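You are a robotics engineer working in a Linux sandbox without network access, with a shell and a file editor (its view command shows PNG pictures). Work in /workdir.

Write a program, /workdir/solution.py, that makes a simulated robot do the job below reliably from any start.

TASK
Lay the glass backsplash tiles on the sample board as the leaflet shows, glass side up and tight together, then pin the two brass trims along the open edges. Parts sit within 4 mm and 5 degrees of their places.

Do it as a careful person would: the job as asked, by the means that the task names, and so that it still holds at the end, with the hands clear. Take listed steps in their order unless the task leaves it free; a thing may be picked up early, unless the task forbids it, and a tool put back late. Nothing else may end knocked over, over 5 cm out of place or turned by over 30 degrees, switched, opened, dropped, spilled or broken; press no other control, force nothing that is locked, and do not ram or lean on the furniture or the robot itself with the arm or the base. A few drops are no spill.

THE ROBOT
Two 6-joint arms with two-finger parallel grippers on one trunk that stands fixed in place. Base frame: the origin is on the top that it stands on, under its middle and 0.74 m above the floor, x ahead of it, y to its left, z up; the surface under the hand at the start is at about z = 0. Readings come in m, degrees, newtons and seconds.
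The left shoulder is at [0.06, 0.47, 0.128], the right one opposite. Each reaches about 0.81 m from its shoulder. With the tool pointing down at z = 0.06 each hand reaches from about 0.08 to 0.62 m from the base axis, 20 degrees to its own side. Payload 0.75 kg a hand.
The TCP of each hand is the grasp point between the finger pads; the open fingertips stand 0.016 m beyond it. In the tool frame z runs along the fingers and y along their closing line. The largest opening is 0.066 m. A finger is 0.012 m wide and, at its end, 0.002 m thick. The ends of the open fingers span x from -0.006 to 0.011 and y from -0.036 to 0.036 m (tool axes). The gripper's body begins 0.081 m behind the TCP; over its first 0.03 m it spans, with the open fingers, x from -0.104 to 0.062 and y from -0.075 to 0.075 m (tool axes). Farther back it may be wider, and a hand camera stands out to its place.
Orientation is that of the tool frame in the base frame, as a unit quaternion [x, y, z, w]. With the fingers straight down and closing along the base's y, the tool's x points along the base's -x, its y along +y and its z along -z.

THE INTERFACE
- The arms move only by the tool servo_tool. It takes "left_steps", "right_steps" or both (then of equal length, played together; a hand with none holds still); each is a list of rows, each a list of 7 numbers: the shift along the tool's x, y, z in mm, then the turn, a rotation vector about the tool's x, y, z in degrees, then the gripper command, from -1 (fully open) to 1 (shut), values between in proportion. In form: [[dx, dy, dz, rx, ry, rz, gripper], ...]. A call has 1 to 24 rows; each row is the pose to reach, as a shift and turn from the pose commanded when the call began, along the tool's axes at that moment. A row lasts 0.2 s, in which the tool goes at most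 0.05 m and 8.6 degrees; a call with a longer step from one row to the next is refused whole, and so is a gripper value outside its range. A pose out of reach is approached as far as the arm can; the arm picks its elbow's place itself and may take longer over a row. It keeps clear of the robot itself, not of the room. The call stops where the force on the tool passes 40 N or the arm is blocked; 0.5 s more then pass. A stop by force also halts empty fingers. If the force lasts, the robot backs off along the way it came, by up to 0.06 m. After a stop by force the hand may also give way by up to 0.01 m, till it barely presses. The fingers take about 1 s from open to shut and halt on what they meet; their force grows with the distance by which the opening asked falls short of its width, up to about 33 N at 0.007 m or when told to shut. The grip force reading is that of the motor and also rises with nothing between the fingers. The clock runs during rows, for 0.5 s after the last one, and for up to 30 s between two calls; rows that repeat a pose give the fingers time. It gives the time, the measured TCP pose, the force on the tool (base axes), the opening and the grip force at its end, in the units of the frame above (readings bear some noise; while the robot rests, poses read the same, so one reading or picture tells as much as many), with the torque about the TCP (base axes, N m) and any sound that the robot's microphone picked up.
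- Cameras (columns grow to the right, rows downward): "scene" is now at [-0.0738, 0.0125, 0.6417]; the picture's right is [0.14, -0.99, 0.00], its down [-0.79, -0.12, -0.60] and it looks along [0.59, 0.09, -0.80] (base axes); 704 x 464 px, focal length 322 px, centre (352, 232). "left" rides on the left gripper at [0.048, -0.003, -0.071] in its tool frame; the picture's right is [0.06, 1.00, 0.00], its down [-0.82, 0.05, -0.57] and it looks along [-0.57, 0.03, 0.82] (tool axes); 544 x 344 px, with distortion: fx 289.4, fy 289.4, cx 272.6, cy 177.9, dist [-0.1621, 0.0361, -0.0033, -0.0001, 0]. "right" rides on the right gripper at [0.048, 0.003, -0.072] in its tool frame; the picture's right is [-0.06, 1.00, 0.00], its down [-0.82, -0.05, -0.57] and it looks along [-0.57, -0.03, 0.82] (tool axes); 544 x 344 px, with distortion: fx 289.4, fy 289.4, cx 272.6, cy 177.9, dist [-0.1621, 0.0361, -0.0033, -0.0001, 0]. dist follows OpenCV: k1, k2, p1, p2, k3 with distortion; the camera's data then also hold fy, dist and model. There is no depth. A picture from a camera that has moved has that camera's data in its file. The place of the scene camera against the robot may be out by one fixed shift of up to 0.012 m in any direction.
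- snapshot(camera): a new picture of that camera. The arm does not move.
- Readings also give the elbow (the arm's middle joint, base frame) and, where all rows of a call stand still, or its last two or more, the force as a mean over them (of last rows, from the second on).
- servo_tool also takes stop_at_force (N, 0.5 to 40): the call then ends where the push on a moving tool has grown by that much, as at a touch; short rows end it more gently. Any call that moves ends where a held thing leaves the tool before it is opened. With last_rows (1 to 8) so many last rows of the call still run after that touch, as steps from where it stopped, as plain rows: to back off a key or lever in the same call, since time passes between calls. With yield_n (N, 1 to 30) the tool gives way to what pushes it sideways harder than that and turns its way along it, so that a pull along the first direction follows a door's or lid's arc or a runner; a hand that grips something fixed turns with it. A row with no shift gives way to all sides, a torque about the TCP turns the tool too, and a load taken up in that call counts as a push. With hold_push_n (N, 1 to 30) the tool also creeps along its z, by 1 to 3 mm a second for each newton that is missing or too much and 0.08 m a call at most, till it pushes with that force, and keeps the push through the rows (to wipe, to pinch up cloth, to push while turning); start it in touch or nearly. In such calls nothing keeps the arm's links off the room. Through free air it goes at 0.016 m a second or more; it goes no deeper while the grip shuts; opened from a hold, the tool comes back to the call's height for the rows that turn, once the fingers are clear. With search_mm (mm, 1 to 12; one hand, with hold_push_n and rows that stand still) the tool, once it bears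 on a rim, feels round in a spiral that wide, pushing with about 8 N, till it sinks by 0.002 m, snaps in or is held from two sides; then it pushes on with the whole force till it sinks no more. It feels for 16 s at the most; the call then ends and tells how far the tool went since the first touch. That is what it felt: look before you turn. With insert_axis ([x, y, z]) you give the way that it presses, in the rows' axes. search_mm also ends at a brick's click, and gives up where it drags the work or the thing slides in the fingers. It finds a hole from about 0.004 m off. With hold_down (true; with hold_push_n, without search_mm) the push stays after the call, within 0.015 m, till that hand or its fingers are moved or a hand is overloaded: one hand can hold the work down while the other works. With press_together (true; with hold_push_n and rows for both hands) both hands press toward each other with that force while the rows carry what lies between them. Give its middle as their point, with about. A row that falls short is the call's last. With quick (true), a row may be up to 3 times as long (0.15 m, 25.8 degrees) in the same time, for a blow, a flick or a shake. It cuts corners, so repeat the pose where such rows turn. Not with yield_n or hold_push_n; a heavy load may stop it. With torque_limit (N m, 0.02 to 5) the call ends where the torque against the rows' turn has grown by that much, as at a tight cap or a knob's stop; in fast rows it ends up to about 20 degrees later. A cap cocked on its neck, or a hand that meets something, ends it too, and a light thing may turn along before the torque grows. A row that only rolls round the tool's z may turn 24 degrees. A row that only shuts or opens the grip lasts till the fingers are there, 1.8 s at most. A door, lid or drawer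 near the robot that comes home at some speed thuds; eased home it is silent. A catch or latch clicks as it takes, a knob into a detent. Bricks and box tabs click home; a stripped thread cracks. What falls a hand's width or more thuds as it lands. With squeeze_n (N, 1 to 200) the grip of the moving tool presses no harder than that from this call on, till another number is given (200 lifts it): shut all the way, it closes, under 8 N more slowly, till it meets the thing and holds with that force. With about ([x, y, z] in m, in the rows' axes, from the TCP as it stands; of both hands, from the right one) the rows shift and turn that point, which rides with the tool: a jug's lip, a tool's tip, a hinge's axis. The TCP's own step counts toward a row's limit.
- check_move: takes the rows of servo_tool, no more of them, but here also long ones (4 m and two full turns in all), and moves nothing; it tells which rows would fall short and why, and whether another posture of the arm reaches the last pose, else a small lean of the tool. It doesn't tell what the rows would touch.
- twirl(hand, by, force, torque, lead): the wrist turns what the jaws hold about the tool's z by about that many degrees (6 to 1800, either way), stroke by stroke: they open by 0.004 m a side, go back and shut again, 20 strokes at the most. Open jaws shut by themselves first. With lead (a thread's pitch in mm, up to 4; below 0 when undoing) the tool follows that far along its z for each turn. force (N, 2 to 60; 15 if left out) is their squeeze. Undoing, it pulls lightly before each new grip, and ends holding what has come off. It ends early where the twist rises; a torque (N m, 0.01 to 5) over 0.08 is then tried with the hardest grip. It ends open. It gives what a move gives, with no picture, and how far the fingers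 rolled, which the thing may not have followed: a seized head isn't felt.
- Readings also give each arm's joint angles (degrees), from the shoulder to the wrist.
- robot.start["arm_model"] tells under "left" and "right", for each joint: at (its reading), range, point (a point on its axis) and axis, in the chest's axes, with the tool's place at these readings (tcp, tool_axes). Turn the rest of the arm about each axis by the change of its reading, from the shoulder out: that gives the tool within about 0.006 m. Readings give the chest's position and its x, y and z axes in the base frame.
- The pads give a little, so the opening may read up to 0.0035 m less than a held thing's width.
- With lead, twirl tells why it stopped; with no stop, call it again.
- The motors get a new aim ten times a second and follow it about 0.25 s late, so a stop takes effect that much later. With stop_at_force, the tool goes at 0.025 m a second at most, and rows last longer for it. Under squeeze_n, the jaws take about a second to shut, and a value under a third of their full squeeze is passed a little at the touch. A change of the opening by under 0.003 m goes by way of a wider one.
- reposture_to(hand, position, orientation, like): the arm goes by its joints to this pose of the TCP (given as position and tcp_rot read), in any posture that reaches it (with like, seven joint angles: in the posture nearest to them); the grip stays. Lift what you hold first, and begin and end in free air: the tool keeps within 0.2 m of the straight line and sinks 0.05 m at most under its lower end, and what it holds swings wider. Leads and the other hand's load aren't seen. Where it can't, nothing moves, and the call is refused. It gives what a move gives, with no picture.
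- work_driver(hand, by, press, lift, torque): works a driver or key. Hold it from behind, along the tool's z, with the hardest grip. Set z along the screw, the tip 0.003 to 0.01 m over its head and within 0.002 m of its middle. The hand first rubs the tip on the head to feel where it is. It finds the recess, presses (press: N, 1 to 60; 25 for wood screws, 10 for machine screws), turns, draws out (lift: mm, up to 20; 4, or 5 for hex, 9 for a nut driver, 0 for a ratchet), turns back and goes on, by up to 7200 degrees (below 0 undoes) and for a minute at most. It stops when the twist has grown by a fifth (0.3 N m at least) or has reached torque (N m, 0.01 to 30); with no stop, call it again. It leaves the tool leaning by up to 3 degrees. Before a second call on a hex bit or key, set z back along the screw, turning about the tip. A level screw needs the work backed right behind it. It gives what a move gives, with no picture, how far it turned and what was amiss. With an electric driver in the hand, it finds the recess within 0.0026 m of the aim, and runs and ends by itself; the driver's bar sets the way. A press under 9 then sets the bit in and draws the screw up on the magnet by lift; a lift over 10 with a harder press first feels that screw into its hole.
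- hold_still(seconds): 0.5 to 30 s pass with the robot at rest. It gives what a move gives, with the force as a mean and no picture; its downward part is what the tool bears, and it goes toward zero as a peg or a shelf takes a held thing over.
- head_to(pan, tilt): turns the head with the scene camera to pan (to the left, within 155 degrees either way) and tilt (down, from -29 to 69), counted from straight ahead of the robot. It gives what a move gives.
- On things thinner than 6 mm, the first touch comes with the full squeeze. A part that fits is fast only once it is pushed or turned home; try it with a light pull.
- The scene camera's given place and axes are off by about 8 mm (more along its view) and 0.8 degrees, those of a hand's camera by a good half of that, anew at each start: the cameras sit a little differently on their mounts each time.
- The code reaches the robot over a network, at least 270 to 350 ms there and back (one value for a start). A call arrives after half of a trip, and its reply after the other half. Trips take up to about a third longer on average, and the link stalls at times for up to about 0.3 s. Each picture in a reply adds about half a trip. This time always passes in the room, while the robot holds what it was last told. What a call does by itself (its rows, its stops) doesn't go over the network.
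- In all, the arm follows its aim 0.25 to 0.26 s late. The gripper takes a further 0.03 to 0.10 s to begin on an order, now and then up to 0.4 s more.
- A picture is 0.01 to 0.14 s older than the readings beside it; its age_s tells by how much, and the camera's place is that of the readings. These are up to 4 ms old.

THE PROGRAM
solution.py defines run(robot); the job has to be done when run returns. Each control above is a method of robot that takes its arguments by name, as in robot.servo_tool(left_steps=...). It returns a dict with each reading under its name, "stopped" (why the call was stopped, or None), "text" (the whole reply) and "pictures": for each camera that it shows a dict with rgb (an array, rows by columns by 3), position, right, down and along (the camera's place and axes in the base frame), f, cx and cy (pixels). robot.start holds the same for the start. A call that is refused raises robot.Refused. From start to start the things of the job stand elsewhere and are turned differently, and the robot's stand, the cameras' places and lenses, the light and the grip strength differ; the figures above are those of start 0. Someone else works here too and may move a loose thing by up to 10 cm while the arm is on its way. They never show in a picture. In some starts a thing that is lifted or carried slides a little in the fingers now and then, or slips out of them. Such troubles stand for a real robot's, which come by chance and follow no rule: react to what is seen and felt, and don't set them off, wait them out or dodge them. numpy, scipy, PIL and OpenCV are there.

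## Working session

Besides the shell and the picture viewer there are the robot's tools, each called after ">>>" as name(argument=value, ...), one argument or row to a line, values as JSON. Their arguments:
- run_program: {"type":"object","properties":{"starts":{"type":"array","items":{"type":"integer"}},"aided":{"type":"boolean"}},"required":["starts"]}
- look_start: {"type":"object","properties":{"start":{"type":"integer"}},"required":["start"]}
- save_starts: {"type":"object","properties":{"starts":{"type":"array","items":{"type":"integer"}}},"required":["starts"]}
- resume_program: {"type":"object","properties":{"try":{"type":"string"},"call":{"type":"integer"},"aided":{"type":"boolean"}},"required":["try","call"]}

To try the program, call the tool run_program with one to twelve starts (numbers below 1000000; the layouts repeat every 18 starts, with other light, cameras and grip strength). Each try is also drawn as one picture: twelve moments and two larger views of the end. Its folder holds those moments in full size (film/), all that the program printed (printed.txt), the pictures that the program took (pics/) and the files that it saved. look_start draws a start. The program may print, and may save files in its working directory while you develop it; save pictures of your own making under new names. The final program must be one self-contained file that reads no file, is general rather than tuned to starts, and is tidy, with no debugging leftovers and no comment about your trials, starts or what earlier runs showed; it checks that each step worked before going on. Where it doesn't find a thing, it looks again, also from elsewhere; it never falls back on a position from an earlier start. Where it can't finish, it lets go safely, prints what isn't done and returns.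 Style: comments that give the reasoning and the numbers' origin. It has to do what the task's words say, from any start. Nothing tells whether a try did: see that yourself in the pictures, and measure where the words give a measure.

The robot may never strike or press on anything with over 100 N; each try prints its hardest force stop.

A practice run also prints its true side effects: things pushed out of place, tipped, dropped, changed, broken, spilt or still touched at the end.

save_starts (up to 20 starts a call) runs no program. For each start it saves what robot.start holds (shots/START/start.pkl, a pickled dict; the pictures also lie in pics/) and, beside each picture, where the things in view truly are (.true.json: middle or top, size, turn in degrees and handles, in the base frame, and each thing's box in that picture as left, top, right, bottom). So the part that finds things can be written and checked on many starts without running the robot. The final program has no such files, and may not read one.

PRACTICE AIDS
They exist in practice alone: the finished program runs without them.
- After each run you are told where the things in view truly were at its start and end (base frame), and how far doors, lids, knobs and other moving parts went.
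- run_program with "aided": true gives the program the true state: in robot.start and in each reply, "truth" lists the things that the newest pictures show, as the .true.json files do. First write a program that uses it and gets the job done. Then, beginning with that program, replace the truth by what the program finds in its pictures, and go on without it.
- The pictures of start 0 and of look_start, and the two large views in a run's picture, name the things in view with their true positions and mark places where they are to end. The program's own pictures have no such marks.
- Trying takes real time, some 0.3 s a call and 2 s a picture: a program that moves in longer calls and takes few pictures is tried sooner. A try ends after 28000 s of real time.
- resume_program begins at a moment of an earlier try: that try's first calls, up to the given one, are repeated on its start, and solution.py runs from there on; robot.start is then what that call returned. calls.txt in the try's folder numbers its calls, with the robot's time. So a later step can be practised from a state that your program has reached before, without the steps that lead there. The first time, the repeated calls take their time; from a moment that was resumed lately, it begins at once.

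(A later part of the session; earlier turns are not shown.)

```bash
cd /workdir && cat src/p2_vision.py
```

```text
# ---------------------------------------------------------------------------
# Pictures
# ---------------------------------------------------------------------------

# Hues are log(R/G) and log(B/G), counted from the board's grey.
WOOD_HUE, TRAY_HUE = (0.14, -0.22), (-0.19, 0.11)
USUAL_CAST, CAST_SIGMA = np.array([0.06, -0.08]), 0.07
WOOD_OVER_GREY = 0.22  # the table is this much brighter than board and trays (log)
EDGE_NOISE = 0.35  # px, what is left of blur and bloom along a whole edge


class Picture:
    """A hand camera's picture, with the camera's pose and what the fingers hide."""

    def __init__(self, data, mount, hand, gap, cast=None):
        self.data, self.mount, self.gap = data, mount, gap
        self.camera = hand @ mount
        self.hand = hand
        self.rgb = cv2.GaussianBlur(data["rgb"].astype(np.float32), (0, 0), 0.6)
        self.size = np.array(self.rgb.shape[1::-1])
        self.free = self._free_of_fingers()
        logs = np.log(self.rgb + 5)
        self.hues, self.light = logs[..., [0, 2]] - logs[..., [1]], logs[..., 1]
        self.usable = (self.free > 0) & (self.rgb.max(2) < 250) & (self.rgb.max(2) > 50)
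        self.colours = self._colours(guess_cast(self.hues[self.usable]) if cast is None else cast)

    def project(self, points):
        """Pixels of points in the camera's frame; far outside if out of view."""
        depth = np.maximum(points[..., 2], 1e-3)
        x, y = points[..., 0] / depth, points[..., 1] / depth
        # The lens model holds out to the picture's corners, a slope of about 1.4.
        squeeze = np.minimum(1, 1.9 / np.maximum(np.hypot(x, y), 1e-9))
        x, y = x * squeeze, y * squeeze
        k1, k2, p1, p2, k3 = self.data["dist"]
        r2 = x * x + y * y
        gain = 1 + r2 * (k1 + r2 * (k2 + r2 * k3))
        return np.stack([self.data["f"] * (x * gain + 2 * p1 * x * y + p2 * (r2 + 2 * x * x)) + self.data["cx"],
                         self.data["fy"] * (y * gain + 2 * p2 * x * y + p1 * (r2 + 2 * y * y)) + self.data["cy"]], -1)

    def pixels(self, points):
        """Pixels of points in the base frame."""
        return self.project(apply(inverse(self.camera), points))

    def shows(self, pixels):
        return sample(self.free, pixels) > 0.99

    def hues_at(self, points):
        """The hues at those of some points that show and are well exposed."""
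        pixels = self.pixels(points)
        return sample(self.hues, pixels)[sample(self.usable.astype(np.float32), pixels) > 0.99]

    def _free_of_fingers(self):
        hidden = np.zeros(self.rgb.shape[:2], np.uint8)
        for sign in (1, -1):
            corners = on_finger(FINGER_OUTLINE, self.gap, sign)
            ring = np.linspace(corners, np.roll(corners, -1, 0), 12, axis=1).reshape(-1, 3)
            cv2.fillPoly(hidden, [np.round(self.project(apply(inverse(self.mount), ring))).astype(np.int32)], 1)
        hidden[[0, -1]] = hidden[:, [0, -1]] = 1
        return 1 - cv2.dilate(hidden, np.ones((7, 7), np.uint8)).astype(np.float32)

    def _colours(self, cast):
        """For each material, a map from 0 to 1 of how much a pixel looks like it."""
        (a, b), light, usable = np.moveaxis(self.hues - cast, 2, 0), self.light, self.usable

        def near(hue, within):
            return ramp(np.hypot(a - hue[0], b - hue[1]), 2 * within, within)

        grey, wood, tray = near((0, 0), 0.06), near(WOOD_HUE, 0.07), near(TRAY_HUE, 0.07)
        # White glass has the board's hue too, so grey counts little toward the plain brightness.
        plain = np.r_[light[(grey > 0.9) & usable][::3], light[(tray > 0.9) & usable],
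                      light[(wood > 0.9) & (self.free > 0)] - WOOD_OVER_GREY]
        light = light - (np.median(plain) if len(plain) > 500 else math.log(150))
        glare = ramp(self.rgb.min(2), 215, 245)
        white = np.maximum(near((-0.02, 0.01), 0.08) * ramp(light, 0.05, 0.35), glare)
        # Where the blue channel is at the camera's limit, blue glass turns a pale cyan.
        clipped = ramp(self.rgb[..., 2], 238, 248) * ramp(b, 0, 0.06) * (1 - glare)
        blue = np.maximum(ramp(b, 0.17, 0.25), clipped) * ramp(a, -0.03, -0.1)
        yellow = ramp(-b - 0.9 * a, 0.14, 0.26) * ramp(a, -0.14, -0.08)
        # Brass pales on its way to glare: red and green reach the camera's limit first.
        shine = np.maximum(ramp(light, 0.38, 0.5), ramp(self.rgb[..., :2].min(2), 218, 238)) * ramp(a, -0.2, -0.14) * ramp(b, 0.2, 0.12)
        return {"grey": grey * ramp(light, -0.9, -0.6) * ramp(light, 0.5, 0.3),
                "wood": wood,
                "green": ramp(-a - b, 0.1, 0.22) * ramp(a, -0.02, -0.07) * ramp(b, -0.02, -0.08) * ramp(a, -0.4, -0.3),
                "teal": ramp(-a - 1.5 * np.abs(b - 0.02), 0.18, 0.32),
                "blue": blue,
                "dark blue": blue * ramp(a + b, 0.0, 0.07),
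                "light blue": blue * ramp(a + b, 0.09, 0.02),
                "white": white,
                "glare": glare,
                "brass": np.minimum(yellow + glare + shine, 1),
                "dark": ramp(light, -0.25, -0.6)}


def sample(image, pixels):
    """Values of an image between its pixels; zero outside it."""
    pixels = np.asarray(pixels, np.float32)
    rows = pixels.reshape(-1, pixels.shape[-2] if pixels.ndim > 1 else 1, 2)
    values = cv2.remap(image, rows, None, cv2.INTER_LINEAR, borderMode=cv2.BORDER_CONSTANT)
    return values.reshape(pixels.shape[:-1] + image.shape[2:])


def guess_cast(hues):
    """The tint of light and camera, till it is measured: the offset that best explains the three large surfaces."""
    counts = np.histogram2d(*hues.T, bins=121, range=[(-0.605, 0.605)] * 2)[0]
    density = cv2.GaussianBlur(counts.astype(np.float32), (0, 0), 2.0)
    score = sum(np.roll(density, (-round(100 * da), -round(100 * db)), (0, 1)) * weight
                for (da, db), weight in (((0, 0), 1.0), (WOOD_HUE, 0.7), (TRAY_HUE, 1.0)))
    offsets = np.stack(np.mgrid[-60:61, -60:61], -1) / 100
    score = (score + 1e-6) * np.exp(-0.5 * np.sum(((offsets - USUAL_CAST) / CAST_SIGMA) ** 2, -1))
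    return offsets[np.unravel_index(score.argmax(), score.shape)].astype(np.float32)


# ---------------------------------------------------------------------------
# Fitting known shapes to the edges in a picture
# ---------------------------------------------------------------------------

# Points along one edge, its direction, a point on its inner side, the material
# on that side, and whether that side is brighter (1), darker (-1) or either (0).
Edge = namedtuple("Edge", "points direction inner colour brighter")
Fit = namedtuple("Fit", "pose covariance support seen")


def straight_edge(start, end, inner, colour, brighter=0):
    length = np.linalg.norm(end - start)
    count = max(3, round(length / (4 * MM)))
    places = (np.arange(count)[:, None] + 1) / (count + 1)
    return Edge(start + places * (end - start), (end - start) / length, inner, colour, brighter)


def box_edges(box, eye, top_only=False):
    """The edges of a box's silhouette as seen from eye, or those of its top face."""
    bounds, edges = np.array([box.low, box.high]), []
    faces = np.array([eye < box.low, eye > box.high])
    for along, i, j in itertools.product(range(3), (0, 1), (0, 1)):
        first, second = [axis for axis in range(3) if axis != along]
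        if not (along < 2 and j == 1 if top_only else faces[i, first] != faces[j, second]):
            continue
        start, end = bounds.copy()
        start[first] = end[first] = bounds[i, first]
        start[second] = end[second] = bounds[j, second]
        inner = bounds.mean(0)
        if top_only:
            inner[2] = box.high[2]
        edges.append(straight_edge(start, end, inner, box.colour))
    return edges


def hole_edges():
    angles = np.arange(8) * math.pi / 4
    ring = np.c_[np.cos(angles), np.sin(angles), 0 * angles]
    return [Edge(np.r_[hole, 0] + HOLE_RADIUS * ring, np.cross((0, 0, 1), ring), np.r_[hole, 0], "dark", -1)
            for hole in HOLES]


def behind(box, points, eye, margin):
    """Which points a box, grown by margin, hides from eye."""
    rays = eye - points
    rays[np.abs(rays) < 1e-9] = 1e-9
    near, far = (box.low - margin - points) / rays, (box.high + margin - points) / rays
    return np.maximum(near, far).min(1) > np.maximum(np.minimum(near, far).max(1), 0)


class Shape:
    """Boxes, and maybe further edges, that move together."""

    def __init__(self, boxes, fixed_edges=(), plain=()):
        self.boxes, self.fixed_edges, self.plain = list(boxes), list(fixed_edges), list(plain)

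    def edges(self, eye):
        """The edges that show from eye, which is given in the shape's own frame."""
        edges = [(edge, None) for edge in self.fixed_edges]
        edges += [(edge, box) for box in self.boxes for edge in box_edges(box, eye)]
        shown = []
        for edge, owner in edges:
            keep = np.ones(len(edge.points), bool)
            for box in self.boxes + self.plain:
                if box is not owner:
                    keep &= ~behind(box, edge.points, eye, 0.7 * MM)
            shown.append((edge, keep))
        return shown


class Outline:
    """A shape's edge points as they fall in a picture at one pose."""

    def __init__(self, picture, shape, pose, covers=()):
        local = inverse(picture.camera) @ pose
        shown = shape.edges(inverse(local)[:3, 3])

        def gather(field):
            return np.concatenate([np.broadcast_to(getattr(edge, field), edge.points.shape) for edge, _ in shown])

        points, keep = gather("points"), np.concatenate([keep for _, keep in shown])
        which = np.repeat(np.arange(len(shown)), [len(keep) for _, keep in shown])
        for box, place in covers:
            keep &= ~behind(box, apply(inverse(place) @ pose, points), apply(inverse(place), picture.camera[:3, 3]), 2 * MM)
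        pixels = picture.project(apply(local, points))
        keep &= picture.shows(pixels)
        self.points, self.pixels, self.which = points[keep], pixels[keep], which[keep]
        self.edges, self.picture = [edge for edge, _ in shown], picture
        along = picture.project(apply(local, self.points + 1e-4 * gather("direction")[keep])) - self.pixels
        inward = picture.project(apply(local, self.points + 1e-3 * (gather("inner")[keep] - self.points))) - self.pixels
        self.spacing = np.linalg.norm(along, axis=1) * 40  # px between neighbouring points
        self.along = along / np.maximum(np.linalg.norm(along, axis=1, keepdims=True), 1e-12)
        across = self.along[:, ::-1] * (1, -1)
        self.outward = across * np.where(np.sum(across * inward, 1) > 0, -1, 1)[:, None]
        # How far each point moves outward in the picture for a step of the shape.
        moved = [picture.project(apply(local @ to_pose(1e-5 * step), self.points)) for step in np.eye(6)]
        self.slopes = np.sum((np.array(moved) - self.pixels) * self.outward, -1).T / 1e-5

    def strengths(self, reach):
        """How much it looks like this edge, from reach px inside to reach px outside."""
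        offsets = np.arange(-reach - 2, reach + 3)
        pixels = self.pixels[:, None] + offsets[:, None] * self.outward[:, None]
        profile = sum(sample(self.picture.rgb, pixels + k * self.along[:, None]) for k in (-1.5, 0, 1.5)) / 3
        change = profile[:, 1:-3] - profile[:, 3:-1]
        contrast = np.linalg.norm(change, axis=2)
        likeness = np.ones_like(contrast)
        for index in np.unique(self.which):
            edge, rows = self.edges[index], self.which == index
            if edge.colour:
                inside = sample(self.picture.colours[edge.colour], pixels[rows])
                likeness[rows] = 0.25 + 0.55 * inside[:, :-4] + 0.2 * np.maximum(inside[:, :-4] - inside[:, 4:], 0)
            contrast[rows] *= edge.brighter * change[rows].sum(2) >= 0
        peak = np.ones_like(contrast, bool)
        peak[:, [0, -1]] = False
        peak[:, 1:-1] = (contrast[:, 1:-1] >= contrast[:, 2:]) & (contrast[:, 1:-1] > contrast[:, :-2])
        # Grain gives contrasts up to about 10 grey levels, a real edge 30 or more.
        strength = peak * likeness * (contrast ** 2 / (contrast ** 2 + 20 ** 2)) * self.picture.shows(pixels[:, 2:-2])
        left, right = np.roll(contrast, 1, 1), np.roll(contrast, -1, 1)
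        fraction = np.clip(0.5 * (left - right) / np.minimum(left - 2 * contrast + right, -1e-6), -0.5, 0.5)
        return strength, offsets[2:-2] + fraction


def likeliest_step(outline, covariance, tries=300):
    """The step that brings most of an outline onto edges.

    Each try ties a few random points to edges that are still plausible for
    them, narrowing its pose as it goes. So stray edges can't trap the fit.
    """
    slopes, rng = outline.slopes, np.random.default_rng(0)
    sigmas = np.sqrt(np.einsum("ni,ij,nj->n", slopes, covariance, slopes))
    reach = int(np.clip(3 * np.percentile(sigmas, 80), 4, 50))
    strength, offsets = outline.strengths(reach)
    steps, spreads = np.zeros((tries, 6)), np.tile(covariance, (tries, 1, 1))
    # Short edges fix directions that long ones leave open, so they are drawn more often.
    chances = 1 / np.sqrt(np.bincount(outline.which)[outline.which])
    for _ in range(14):
        point = rng.choice(len(slopes), tries, p=chances / chances.sum())
        gain = np.einsum("tij,tj->ti", spreads, slopes[point])
        variance = np.sum(gain * slopes[point], 1) + 0.7 ** 2
        miss = offsets[point] - np.sum(steps * slopes[point], 1)[:, None]
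        odds = np.cumsum(strength[point] ** 2 * np.exp(-0.25 * miss ** 2 / variance[:, None]), 1)
        drawn = rng.random(tries) * (odds[:, -1] + 0.03)
        tied = drawn < odds[:, -1]
        miss = miss[np.arange(tries), (odds > drawn[:, None]).argmax(1)]
        steps += gain * (tied * miss / variance)[:, None]
        spreads -= gain[:, :, None] * gain[:, None] * (tied / variance)[:, None, None]
    soft = cv2.GaussianBlur(strength.astype(np.float32), (7, 1), 1.2) * 3
    columns = np.clip(np.round(steps @ slopes.T).astype(int) + reach, 0, 2 * reach)
    weights = np.minimum(1, 12 / np.bincount(outline.which)[outline.which]) ** 0.5
    scores = soft[np.arange(len(slopes)), columns] @ weights
    scores -= 0.25 * np.einsum("ti,ij,tj->t", steps, np.linalg.inv(covariance), steps)
    return steps[scores.argmax()]


def fit_shape(picture, shape, guess, covariance, covers=()):
    """Fits a shape near a guess, whose covariance is given in the shape's own axes.

    covers are (box, pose) pairs that may stand in front of it. The fit's support
    is the share of the outline that lies on fitting edges, seen its length in px.
    """
    pose, prior = guess, np.linalg.inv(covariance)
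    outline = Outline(picture, shape, pose, covers)
    for stage in range(6):
        if len(outline.points) < 8:
            return Fit(guess, covariance, 0.0, 0.0)
        if stage < 2:
            step = likeliest_step(outline, covariance if stage == 0 else covariance / 6)
        else:
            strength, offsets = outline.strengths(4)
            best = (strength * np.exp(-0.5 * (offsets / 1.5) ** 2)).argmax(1)
            strength, miss = (values[np.arange(len(best)), best] for values in (strength, offsets))
            # The errors along one edge go together: it counts as four points at most.
            weights = strength / (1 + (miss / 0.7) ** 2) ** 2 / EDGE_NOISE ** 2
            weights *= np.minimum(1, 4 / np.bincount(outline.which)[outline.which])
            information = prior + outline.slopes.T @ (outline.slopes * weights[:, None])
            step = np.linalg.solve(information, outline.slopes.T @ (weights * miss) - prior @ to_step(inverse(guess) @ pose))
        pose = pose @ to_pose(step)
        if stage < 5:
            outline = Outline(picture, shape, pose, covers)
    lengths = np.minimum(outline.spacing, 8)
    # From close up, the rounding of an edge spans more than a pixel.
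    allowed = np.maximum(1, 0.5 * MM * np.linalg.norm(outline.slopes[:, :3], axis=1))
    support = np.sum(lengths * ramp(strength, 0.08, 0.35) * ramp(np.abs(miss) / allowed, 1.8, 1.0)) / lengths.sum()
    return Fit(pose, np.linalg.inv(information), float(support), float(lengths.sum()))


def finger_shape(gap):
    edges = []
    for sign in (1, -1):
        inner = on_finger(np.array([0, 6, -18]) * MM, gap, sign)
        edges += [straight_edge(*on_finger(ends, gap, sign), inner, None, -1) for ends in FINGER_EDGES]
    return Shape([], edges)


def bevelled(box):
    """A brass bar as its outline shows it: its edges are rounded off."""
    return Box(box.low + 0.35 * MM, box.high - 0.35 * MM, box.colour)


def glass(box):
    """A tile's glass stands 1.7 mm back from the rim of a backing 3 mm thick."""
    return Box(box.low + np.array([1.7, 1.7, 3]) * MM, box.high - np.array([1.7, 1.7, 0]) * MM, box.colour)


def part_shape(kind):
    if kind == MOSAIC:
        square = glass(box_mm((-12.5, -12.5, -4), (12.5, 12.5, 4), None))
        return Shape([Box(square.low + (k * 25 * MM, 0, 0), square.high + (k * 25 * MM, 0, 0), "light blue" if k % 2 else "dark blue")
                      for k in range(-2, 3)])
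    return Shape([(bevelled if kind.colour == "brass" else glass)(part_box(kind))])


def board_shape(laid=(), with_tiles=True):
    """The board with what is laid on it. Without their own edges, tiles still hide others."""
    tiles = [slot_box(slot) for slot in laid if slot.kind in TILE_KINDS]
    bars = RAILS + [slot_box(slot) for slot in laid if slot.kind in TRIM_KINDS]
    tops = [SLAB] + [glass(box) for box in tiles if with_tiles]
    edges = [edge for box in tops for edge in box_edges(box, np.zeros(3), top_only=True)]
    return Shape(map(bevelled, bars), edges + hole_edges(), [Box(box.low, box.high - (0, 0, MM), None) for box in tiles])


def laid_shape(slot, others):
    """A laid part, less what its neighbours hide of it."""
    corners = [apply(inverse(slot.place), box_corners(box)) for box in RAILS + [slot_box(other) for other in others]]
    return Shape(part_shape(slot.kind).boxes, plain=[Box(each.min(0), each.max(0) - (0, 0, MM), None) for each in corners])


Looks = namedtuple("Looks", "shades whole runs_on")


def looks(picture, kind, pose):
    """How much a part's top has of each colour, and whether it is seen to end, or to run on, where it should end."""
    length, width, thickness = kind.size

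    def shade(colour, points):
        pixels = picture.pixels(apply(pose, points + (0, 0, thickness / 2)))
        shown = picture.shows(pixels)
        return sample(picture.colours[colour], pixels[shown]).mean() if shown.mean() > 0.3 else math.nan

    top = outline_points(length - 8 * MM, width - 8 * MM, 4 * MM)
    shades = {other.colour: np.nan_to_num(shade(other.colour, top))
              for other in TILE_KINDS + TRIM_KINDS if other.size == kind.size}
    if "white" in shades:
        # Any glass may glare, so glare says little.
        shades["white"] -= 0.75 * np.nan_to_num(shade("glare", top))
    # Glare gives the table a part's colour too, so what lies beyond an end counts against what lies beside that.
    beyond = outline_points(6 * MM, width - 8 * MM, 3 * MM) + (length / 2 + 16 * MM, 0, -thickness / 2)
    ends = np.array([shade(kind.colour, apply(turned, beyond))
                     - min(np.nan_to_num(shade(kind.colour, apply(turned, beyond + (0, side * (width + 8 * MM), 0)))) for side in (-1, 1))
                     for turned in same_looks(kind)])
    return Looks(shades, bool(np.all(ends < 0.6)), bool(np.any(ends > 0.6)))


# ---------------------------------------------------------------------------
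# Searching a picture for things whose place isn't known
# ---------------------------------------------------------------------------

WORK_AREA = np.array([(0.02, -0.75), (0.72, 0.75)])  # what the hands can reach on the table
SIGHT = 0.42  # farther from the camera, a pixel covers more than 1.5 mm


class PlanView:
    """A picture as seen from straight above, true to scale at one height."""

    def __init__(self, picture, height, cell):
        self.picture, self.height, self.cell = picture, height, cell
        eye, ahead = picture.camera[:3, 3], picture.camera[:3, 2]
        self.middle = eye[:2] + ahead[:2] * min((eye[2] - height) / max(-ahead[2], 0.1), 0.25)
        self.half = round(0.36 / cell)
        cells = np.stack(np.mgrid[-self.half:self.half + 1, -self.half:self.half + 1][::-1], -1)
        self.points = np.dstack([self.middle + cells * cell, np.full(cells.shape[:2], height)])
        self.pixels = picture.pixels(self.points).astype(np.float32)
        near = np.linalg.norm(self.points[..., :2] - eye[:2], axis=2) < SIGHT
        inside = np.all((self.points[..., :2] > WORK_AREA[0]) & (self.points[..., :2] < WORK_AREA[1]), 2)
        self.shown = (picture.shows(self.pixels) & near & inside).astype(np.float32)

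    def colour(self, name):
        return sample(self.picture.colours[name], self.pixels)

    def search(self, maps, angles, score, count):
        """The best few level poses for a pattern, as (score, pose).

        score gets a function mean(map, x, y, length, width), which gives at every
        cell the mean of a map over that rectangle in the pattern's axes, and the
        share of the rectangle that is shown.
        """
        size, found = 2 * self.half + 1, []
        layers = np.dstack([layer * self.shown for layer in maps] + [self.shown]).astype(np.float32)
        for angle in angles:
            warp = cv2.getRotationMatrix2D((self.half, self.half), angle / DEG, 1)
            turned = cv2.split(cv2.warpAffine(layers, warp, (size, size)))

            def mean(index, x, y, length, width):
                cells = tuple(2 * int(side / self.cell / 2) + 1 for side in (length, width))
                offset = (-round(y / self.cell), -round(x / self.cell))
                total, shown = (np.roll(cv2.blur(turned[k], cells, borderType=cv2.BORDER_CONSTANT), offset, (0, 1))
                                for k in (index, -1))
                return total / (shown + 0.05), shown

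            scores = score(mean).astype(np.float32)
            for _ in range(count):
                _, value, _, (column, row) = cv2.minMaxLoc(scores)
                place = (np.array([column, row]) - self.half) * self.cell
                found.append((value, shift(*self.middle, self.height) @ turn(2, angle) @ shift(*place)))
                cv2.circle(scores, (column, row), round(0.02 / self.cell), -9.0, -1)
        best = []
        for value, pose in sorted(found, key=lambda item: -item[0]):
            if len(best) < count and all(distance(pose, other) > 0.02 or abs(wrap(heading(pose) - heading(other))) > 25 * DEG
                                         for _, other in best):
                best.append((value, pose))
        return best


def sides_mean(mean, index, length, width, gap, band):
    """A map's means in bands along the four sides of a rectangle, gap outside it."""
    x, y = length / 2 + gap + band / 2, width / 2 + gap + band / 2
    return ([mean(index, sign * x, 0, band, width) for sign in (1, -1)]
            + [mean(index, 0, sign * y, length, band) for sign in (1, -1)])


def board_guesses(picture):
    """Poses at which a grey slab shows, with brass where its rails belong."""
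    plan = PlanView(picture, BOARD_TOP, 4 * MM)
    tiles = sum(plan.colour(name) for name in ("green", "teal", "blue", "white"))
    slab = np.minimum(plan.colour("grey") + 0.5 * tiles, 1)
    length, width = (SLAB.high - SLAB.low)[:2]

    def score(mean):
        inside, shown = mean(0, 0, 0, length, width)
        total = inside * ramp(shown, 0.1, 0.5)
        for outside, seen in sides_mean(mean, 0, length, width, 4 * MM, 20 * MM):
            total += 0.25 * (0.5 - outside) * ramp(seen, 0, 0.4) * inside
        for rail in RAILS:
            brass, seen = mean(1, *(rail.low + rail.high)[:2] / 2, *((rail.high - rail.low)[:2] + 16 * MM))
            total += 0.6 * (brass - 0.1) * ramp(seen, 0, 0.4) * inside
        return total

    return [pose for _, pose in plan.search([slab, plan.colour("brass")], np.arange(0, 360, 5) * DEG, score, 4)]


def part_guesses(picture, kind, height, count):
    """Poses at which a patch of a part's colour and size shows."""
    plan = PlanView(picture, height + kind.size[2] / 2, 3 * MM)
    own = plan.colour(kind.colour)
    length, width = kind.size[:2]

    def score(mean):
        # Glare hides the glass's colour in places, so it counts for a little.
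        inside, shown = mean(1, 0, 0, length - 3 * MM, width - 3 * MM)
        sides = sides_mean(mean, 0, length, width, 6 * MM, 9 * MM)
        spill = np.max([outside + 0.4 * (1 - seen) for outside, seen in sides], 0)
        return inside * ramp(shown, 0.3, 0.8) - 0.6 * spill - 0.1 * sum(outside for outside, _ in sides)

    angles = np.arange(0, 360 / len(same_looks(kind)), 4 if kind.colour == "brass" else 7.5) * DEG
    found = plan.search([own, np.maximum(own, 0.5 * plan.colour("glare"))], angles, score, count)
    return [pose @ shift(z=-kind.size[2] / 2) for value, pose in found if value > 0.2]
```

```bash
cd /workdir && cat src/p3_arm.py src/p4_things.py
```

```text
# ---------------------------------------------------------------------------
# Moving an arm
# ---------------------------------------------------------------------------

# Friction stops each joint this far short of its command, whichever way it
# goes (measured from commands and readings). At the shoulder it grows with reach.
JOINT_LAG = np.array([0.13, 0.5, 0.33, 0.12, 0.15, 0.2]) * DEG
JOINT_LAG_PER_METRE = np.array([0, 1.25, 0, 0, 0, 0]) * DEG
# The joints give like springs (N m per radian, measured by pressing on the table).
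JOINT_STIFFNESS = np.array([143, 380, 380, 80, 240, 10])
ROW_SHIFT, ROW_TURN, CALL_ROWS = 49 * MM, 8.4 * DEG, 24  # the limits of servo_tool
TRAVEL_STEP, CAREFUL_STEP = 30 * MM, 8 * MM  # per row of 0.2 s
SAFE_LEEWAY = 8 * DEG  # what JOINT_LOW and JOINT_HIGH leave to the real limits


class Trouble(Exception):
    """A step didn't work out."""


class OutOfTime(Exception):
    """Trying again has gone on for too long."""


class Arm:
    """One arm. Poses are true ones: its calibration is added to what it reads."""

    def __init__(self, robot, side):
        self.robot, self.side = robot, side
        self.offsets = np.zeros(6)
        self.mount, self.cast = given_mount(side), None
        self.read(robot.start)
        self.opening = self.gap
        self.command, self.command_known = self.reading, False
        self.load = None

    def read(self, reply):
        self.reading = shift(*reply[self.side + "_position"])
        self.reading[:3, :3] = Rotation.from_quat(reply[self.side + "_tcp_rot"]).as_matrix()
        self.gap = reply[self.side + "_finger_gap"]
        self.time = reply["time_s"]

    @property
    def joints(self):
        return backward(self.side, self.reading @ TCP_TO_HAND) + self.offsets

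    @property
    def hand(self):
        return forward(self.side, self.joints)

    def solve(self, hand, leeway=0.0):
        """The true joints for a pose, or None if they aren't within their ranges."""
        joints = backward(self.side, hand)
        if joints is None:
            return None
        read = joints - self.offsets
        return joints if np.all((read > JOINT_LOW - leeway) & (read < JOINT_HIGH + leeway)) else None

    def picture(self):
        data = self.robot.snapshot(camera=self.side)["pictures"][self.side]
        # The arm settles a little after a call, so the picture's own pose is the fresher reading.
        camera = frame(np.array([data["right"], data["down"], data["along"]]).T, data["position"])
        self.reading = camera @ inverse(TCP_TO_HAND @ given_mount(self.side))
        return Picture(data, self.mount, self.hand, self.gap, self.cast)

    def line(self, start, goal, step):
        """Joints along a straight line of the hand, turning as the joints would by themselves."""
        end = self.solve(goal, SAFE_LEEWAY / 2)
        if end is None:
            raise Trouble(f"the {self.side} arm can't reach {np.round(goal[:3, 3], 3)}")
        begin = forward(self.side, start)
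        count = math.ceil(max(distance(begin, goal) / step, np.abs(end - start).max() / (6 * DEG), 1))
        swung, straight = np.linspace(start, end, count + 1)[1:], []
        for joints, place in zip(swung, np.linspace(begin[:3, 3], goal[:3, 3], count + 1)[1:]):
            pose = forward(self.side, joints)
            pose[:3, 3] = place
            straight.append(self.solve(pose, SAFE_LEEWAY))
        return list(swung) if any(joints is None for joints in straight) else straight

    def give(self, joints, force):
        """How far beyond the joints their command must lie for the hand to push with a force."""
        place = forward(self.side, joints)[:3, 3]
        levers = [(forward(self.side, joints + 1e-6 * step)[:3, 3] - place) / 1e-6 for step in np.eye(6)]
        return np.array(levers) @ force / JOINT_STIFFNESS

    def move(self, *legs, pressing=False, force=None, **options):
        """Plays legs in order, each a pose to travel to, a (pose, step) pair or a new opening.

        With a force, the hand ends by pushing with it. Merely aiming beyond a stop
        would push askew, as the arm is four times softer sideways than along its reach.
        """
        legs = [(leg, TRAVEL_STEP) if isinstance(leg, np.ndarray) else leg for leg in legs]
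        joints, rows = self.joints, []
        for leg, following in zip(legs, legs[1:] + [None]):
            if not isinstance(leg, tuple):
                self.opening = leg
                rows.append((rows[-1][0] if rows else self.command, leg))
                continue
            goal, step = leg
            lag = JOINT_LAG + JOINT_LAG_PER_METRE * np.linalg.norm(goal[:3, 3] - shoulder(self.side))
            for ahead in self.line(joints, goal, step):
                lead = lag * np.clip((ahead - joints) / (0.04 * DEG), -1, 1)
                rows.append((self._tool(ahead + lead), self.opening))
                joints = ahead
            if following is None and force is not None:
                rows += [(self._tool(joints + lead + share * self.give(joints, force)), self.opening) for share in (0.35, 0.7, 1, 1)]
            elif not isinstance(following, tuple) or following[1] < step:
                # The joints need 0.4 s to catch up. Then the command falls back
                # to where they are, or they would slowly creep on toward it.
                rows += [rows[-1]] * 2 + [(self._tool(joints), self.opening)]
        stopped = self.play(rows, **options)
        if stopped:
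            raise Trouble(f"the {self.side} arm {stopped}")
        if not pressing and force is None:
            # The robot doesn't tell its command, but in free air the reading now shows it.
            drift = to_step(inverse(self.command) @ self.reading)
            self.command = self.command @ to_pose(drift * (0.6 if self.command_known else 1))
            self.command_known = True

    def reach(self, goal, within):
        """Corrects what a move has left of its error. A degree counts as 1.7 mm."""
        for _ in range(3):
            if np.linalg.norm(to_step(inverse(self.hand) @ goal) * np.repeat([1, 0.1], 3)) > within:
                self.move(goal)

    @property
    def holding(self):
        """The pads give, so the gap reads up to 3.5 mm less than what they hold."""
        return self.load is not None and -5 * MM < self.gap - self.load.width < 2.5 * MM

    def _tool(self, joints):
        return forward(self.side, joints - self.offsets) @ inverse(TCP_TO_HAND)

    def _steps(self, rows):
        """(tool pose, opening) rows as the robot takes them."""
        return {self.side + "_steps": [(to_step(inverse(self.command) @ pose) / np.repeat([MM, DEG], 3)).round(3).tolist()
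                                       + [float(np.clip(1 - 2 * opening / FULL_GAP, -1, 1))] for pose, opening in rows]}

    def allowed(self, hands):
        """Asks the robot how many of some poses it would let the open hand pass through, counted from the first."""
        path = [self.solve(hand, SAFE_LEEWAY) for hand in hands]
        path = list(itertools.takewhile(lambda joints: joints is not None, path))
        # A first row half way there keeps each turn under half a circle.
        rows = [(self._tool(joints), FULL_GAP) for joints in [(self.joints + path[0]) / 2] + path]
        short = re.search(r"fall short: row ([\d, ]+)", self.robot.check_move(**self._steps(rows))["text"])
        numbers = [int(number) for number in re.findall(r"\d+", short[1])] if short else []
        return min([number - 2 for number in numbers if number > 1] + [len(path)])

    def play(self, rows, **options):
        """Sends (tool pose, opening) rows, split as the robot's limits ask. Returns why it stopped short, or None."""
        fine, last = [], self.command
        for pose, opening in rows:
            step = to_step(inverse(last) @ pose)
            count = math.ceil(max(np.linalg.norm(step[:3]) / ROW_SHIFT, np.linalg.norm(step[3:]) / ROW_TURN, 1))
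            fine += [(last @ to_pose(step * (k + 1) / count), opening) for k in range(count)]
            last = pose
        for first in range(0, len(fine), CALL_ROWS):
            chunk = fine[first:first + CALL_ROWS]
            try:
                reply = self.robot.servo_tool(**self._steps(chunk), **options)
            except self.robot.Refused as refusal:
                return f"was refused a move: {refusal}"
            self.read(reply)
            self.command, self.opening = chunk[-1]
            if reply["stopped"] or "out of reach" in reply["text"]:
                self.command, self.command_known = self.reading, False
                return reply["stopped"] or "fell short of its goal"
        return None


# ---------------------------------------------------------------------------
# Where things are
# ---------------------------------------------------------------------------

# The joints read off by constant angles, drawn anew at each start. With those
# known, the hand's pose is still out by about this much, changing with posture.
OFFSET_SIGMA = np.array([1.5, 1.5, 1.5, 3, 3, 3]) * DEG
LEFT_OVER = spread(1.8, 0.45)
# The share of an outline that has to lie on edges. Chance fits are more likely the
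# wider the search; a part's fit may be weaker, as its colour is checked too.
SURE_SUPPORT, GOOD_SUPPORT, FAIR_SUPPORT = 0.8, 0.72, 0.6


class Calibration:
    """A Kalman filter over both arms' joint offsets and the board's place and heading."""

    def __init__(self):
        self.state = np.zeros(15)
        self.covariance = np.diag(np.r_[OFFSET_SIGMA, OFFSET_SIGMA, 1, 1, 10] ** 2)

    def board(self, state=None):
        x, y, angle = (self.state if state is None else state)[12:]
        return shift(x, y, BOARD_TOP) @ turn(2, angle)

    def learn(self, arm, fit):
        """Takes in a fit of the board, made where the arm now stands. False if it makes no sense."""
        own = slice(0, 6) if arm.side == "left" else slice(6, 12)
        read, seen = arm.joints - arm.offsets, inverse(arm.hand) @ fit.pose

        def miss(state):
            return to_step(inverse(forward(arm.side, read + state[own]) @ seen) @ self.board(state))

        # Second try: the board is loose, and may have been moved since the last view.
        for moved in (self.covariance[12, 12] == 1, True):
            prior, covariance = self.state.copy(), self.covariance.copy()
            if moved:
                prior[12:] = *fit.pose[:2, 3], heading(fit.pose)
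                covariance[12:, 12:] += np.diag([0.1, 0.1, 0.5]) ** 2
            state = prior
            for _ in range(3):
                slopes = np.array([miss(state + 1e-6 * step) - miss(state) for step in np.eye(15)]).T / 1e-6
                surprise = slopes @ (state - prior) - miss(state)
                weights = np.linalg.inv(slopes @ covariance @ slopes.T + fit.covariance + LEFT_OVER)
                gain = covariance @ slopes.T @ weights
                state = prior + gain @ surprise
            if surprise @ weights @ surprise < 30:  # chi-square, 6 degrees of freedom
                self.state, self.covariance = state, covariance - gain @ slopes @ covariance
                return True
        return False


def refit(picture, shape, guess, prior, slack, covers=(), least=GOOD_SUPPORT):
    """Fits a shape where it should be, and also with the slack that a nudge would need. None if neither fits."""
    near, far = (fit_shape(picture, shape, guess, prior + more, covers) for more in (0, slack))
    # The far fit mustn't win merely by hiding a part of its outline.
    better = far.support > max(near.support + 0.05, least + 0.1) and (far.seen > 0.85 * near.seen or near.support < least)
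    fit = far if better else near
    return fit if fit.support > least and fit.seen > 60 else None


class Thing:
    """The board or a loose part, followed from picture to picture."""

    least_support = GOOD_SUPPORT

    def __init__(self, pose, covariance, seen_from=None):
        self.pose, self.covariance, self.seen_from = pose, covariance, seen_from

    def follow(self, picture, shape, slack, covers=()):
        # The hand's hidden error changes with its way since the last picture.
        way = np.ones(6) if self.seen_from is None else to_step(inverse(self.seen_from) @ picture.hand)
        share = min(1.0, np.linalg.norm(way[:3]) / 0.1 + np.linalg.norm(way[3:]) / 0.5)
        prior = self.covariance + share * LEFT_OVER + spread(0.3, 0.1)
        fit = refit(picture, shape, self.pose, prior, slack, covers, self.least_support)
        if fit:
            self.pose, self.covariance, self.seen_from = fit.pose, fit.covariance, picture.hand
        return fit is not None


class Part(Thing):
    """A loose part. Its colour is voted on by all pictures of it."""

    least_support = FAIR_SUPPORT

    def __init__(self, kind, pose, covariance, seen_from=None, rank=(True, 1.0), astray=False):
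        super().__init__(pose, covariance, seen_from)
        self.kind, self.rank, self.astray = kind, rank, astray
        self.votes = {}
        # A glimpse tells neither where a part ends, nor which way up a trim lies.
        self.examined = kind in TILE_KINDS and rank[0]

    def vote(self, shades):
        for colour, shade in shades.items():
            self.votes[colour] = self.votes.get(colour, 0) + shade
        self.kind = max((kind for kind in TILE_KINDS + TRIM_KINDS if kind.size == self.kind.size),
                        key=lambda kind: self.votes[kind.colour])

    def overlaps(self, other):
        return any(box_distance(part_box(a.kind), (inverse(level(a.pose)) @ b.pose)[:3, 3] * (1, 1, 0)) < 6 * MM
                   and abs(a.pose[2, 3] - b.pose[2, 3]) < 0.03 for a, b in ((self, other), (other, self)))


class Load:
    """A part in the fingers. hold is its pose in the hand's frame."""

    def __init__(self, part, hand):
        self.part, self.kind, self.taken_at = part, part.kind, hand
        # Shutting puts the part midway between the pads and square to them.
        hold = inverse(hand) @ part.pose
        across = int(np.abs(hold[1, :3]).argmax())
        self.width = self.kind.size[across]
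        normal = hold[:3, across] * np.sign(hold[1, across])
        self.hold = to_pose(np.r_[0, 0, 0, np.cross(normal, (0, 1, 0))]) @ hold
        self.hold[1, 3] = 0

    def follow(self, picture):
        """Between the pads it can only slide and swing in their plane."""
        into_part = np.kron(np.eye(2), self.hold[:3, :3].T)
        prior, slack = (into_part @ covariance @ into_part.T
                        for covariance in (spread(1.5, 0.6, 1.2, 0.6, 1.2, 0.5), spread(6, 0.5, 4, 1, 6, 0.5)))
        fit = refit(picture, part_shape(self.kind), picture.hand @ self.hold, prior, slack, least=FAIR_SUPPORT)
        if fit:
            self.hold = inverse(picture.hand) @ fit.pose
        return fit is not None


def sighted_parts(picture, kind, count, tilt):
    """Fits of the parts of one kind that a picture shows, with their looks. They may lie tilted by about tilt degrees."""
    # The usual height of a part's middle. If it lies lower, it is farther along the line of sight.
    for guess in part_guesses(picture, kind, 24 * MM, count):
        ray = (inverse(guess) @ picture.camera)[:3, 3]
        prior = spread(6, 6, 4, tilt, tilt, 5)
        prior[:3, :3] += np.outer(ray, ray) * (12 * MM / ray[2]) ** 2
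        if kind in TRIM_KINDS:
            prior[0, 0] += (12 * MM) ** 2
        fit = fit_shape(picture, part_shape(kind), guess, prior)
        seen = looks(picture, kind, fit.pose)
        # The mosaic's many short edges never all show, and chance doesn't make such a pattern.
        sure = fit.support > (GOOD_SUPPORT if kind == MOSAIC else SURE_SUPPORT)
        if sure and fit.seen > 120 and -8 * MM < fit.pose[2, 3] < 55 * MM and max(seen.shades.values()) > 0.2:
            yield fit, seen


def bar_shape(length):
    return part_shape(SHORT_TRIM._replace(size=(length,) + SHORT_TRIM.size[1:]))


def trace_bar(picture, guess):
    """Follows a brass bar both ways from a guess at a piece of it.

    Returns the middle and the length of the stretch that shows, and whether both of its ends do.
    """
    pose = guess
    for length, prior in ((0.1, spread(0.1, 8, 8, 1, 3, 5)), (0.15, spread(0.1, 2, 8, 1, 3, 1.5))):
        pose = fit_shape(picture, bar_shape(length), pose, prior).pose
    outline = Outline(picture, bar_shape(0.6), pose)
    strength = outline.strengths(3)[0].max(1)
    # Evidence for the bar at every 4 mm: the two long edges together. What doesn't show counts nothing.
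    cells = np.round((outline.points[:, 0] + 0.3) / (4 * MM)).astype(int)
    evidence = np.bincount(cells, ramp(strength, 0.08, 0.3) - 0.55, 151)
    shown = np.bincount(cells, minlength=151) >= 2
    total = np.r_[0, np.cumsum(np.where(shown, evidence, -0.01))]
    gains = total[None, 76:] - total[:76, None]
    first, last = np.unravel_index(gains.argmax(), gains.shape) + np.array([0, 76])
    ended = shown[max(first - 3, 0):first].all() and shown[last:last + 3].all()
    return pose @ shift((first + last - 1) * 2 * MM - 0.3), (last - first) * 4 * MM, ended


def measure_trim(picture, middle, length):
    """The kind and the fit of a trim that was traced from end to end, or None."""
    eye = picture.camera[:3, 3]
    for kind in TRIM_KINDS:
        # It looks longer or shorter than it is if it lies nearer or farther than guessed.
        pose = shift(*(middle[:3, 3] - eye) * (kind.size[0] / length - 1)) @ middle
        if -15 * MM < pose[2, 3] < 60 * MM:
            fit = fit_shape(picture, part_shape(kind), pose, spread(2.5, 3, 6, 1, 3, 0.7))
            if fit.support > GOOD_SUPPORT:
                return kind, fit
    return None


def pin_signs(picture, kind, pose):
    """How clearly pins show at both ends of a trim, were it rolled by 1, 2 or 3 quarter turns.

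    A pin differs from what lies 9 mm before and after it along the bar; shadows and glare are wider.
    """
    signs = []
    for quarters in (1, 2, 3):
        patch = np.array([(x, y, z) for x in range(-4, 5) for y in (-1.5, 0, 1.5) for z in (1, 3, 5, 7)]) * MM
        ends = []
        for foot in pin_feet(kind):
            here, before, after = (sample(picture.rgb, picture.pixels(apply(pose @ turn(0, quarters * math.pi / 2), foot + patch + (x, 0, 0))))
                                   for x in (0, -9 * MM, 9 * MM))
            outside = np.maximum(np.maximum(np.minimum(before, after) - here, here - np.maximum(before, after)), 0)
            # The mean over the pin's length, at the place along the bar where it is greatest.
            ends.append(np.linalg.norm(outside, axis=1).reshape(9, -1).mean(1).max())
        signs.append(min(ends))
    return np.array(signs)


def find_mount(arm):
    """Finds where the camera truly sits, from the open fingers in its picture."""
    picture = arm.picture()
    picture.camera, picture.free[4:-4, 4:-4] = arm.mount, 1
    # The task gives about 4 mm and 0.4 degrees for this error.
    turned = adjoint(arm.mount)
    fit = fit_shape(picture, finger_shape(arm.gap), np.eye(4), turned @ spread(4, 4, 5.5, 0.3, 0.3, 0.3) @ turned.T)
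    if fit.support > 0.85:
        arm.mount = inverse(fit.pose) @ arm.mount
    return fit.support > 0.85


def find_board(picture, shape, covers=(), near=None):
    """The best fit of the board anywhere in a picture, or None."""
    wide = spread(12, 12, 12, 4, 4, 5)
    fits = [] if near is None else [fit_shape(picture, shape, near, wide, covers)]
    if not fits or fits[0].support < 0.85:
        fits += [fit_shape(picture, shape, guess, wide, covers) for guess in board_guesses(picture)]
    fits = [fit for fit in fits if fit.support > GOOD_SUPPORT and fit.seen > 500 and fit.covariance[:2, :2].trace() < (3 * MM) ** 2]
    return max(fits, key=lambda fit: fit.support, default=None)


def hand_pose(x, y, z, facing, lean=0.0):
    """A hand whose camera faces this way; the fingers lean that way too by lean."""
    return shift(x, y, z) @ turn(2, facing) @ turn(1, -lean) @ POINTING_DOWN


def vantage(target, height, facing, lean):
    """The hand at a height, with a point just under the fingertips in its picture."""
    hand = hand_pose(0, 0, height, facing, lean)
    eye, ray = apply(hand, (0.044, 0, -0.087)), hand[:3, :3] @ (-0.35, 0, 1)
    return shift(*(target - eye - ray * (target[2] - eye[2]) / ray[2])) @ hand
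```

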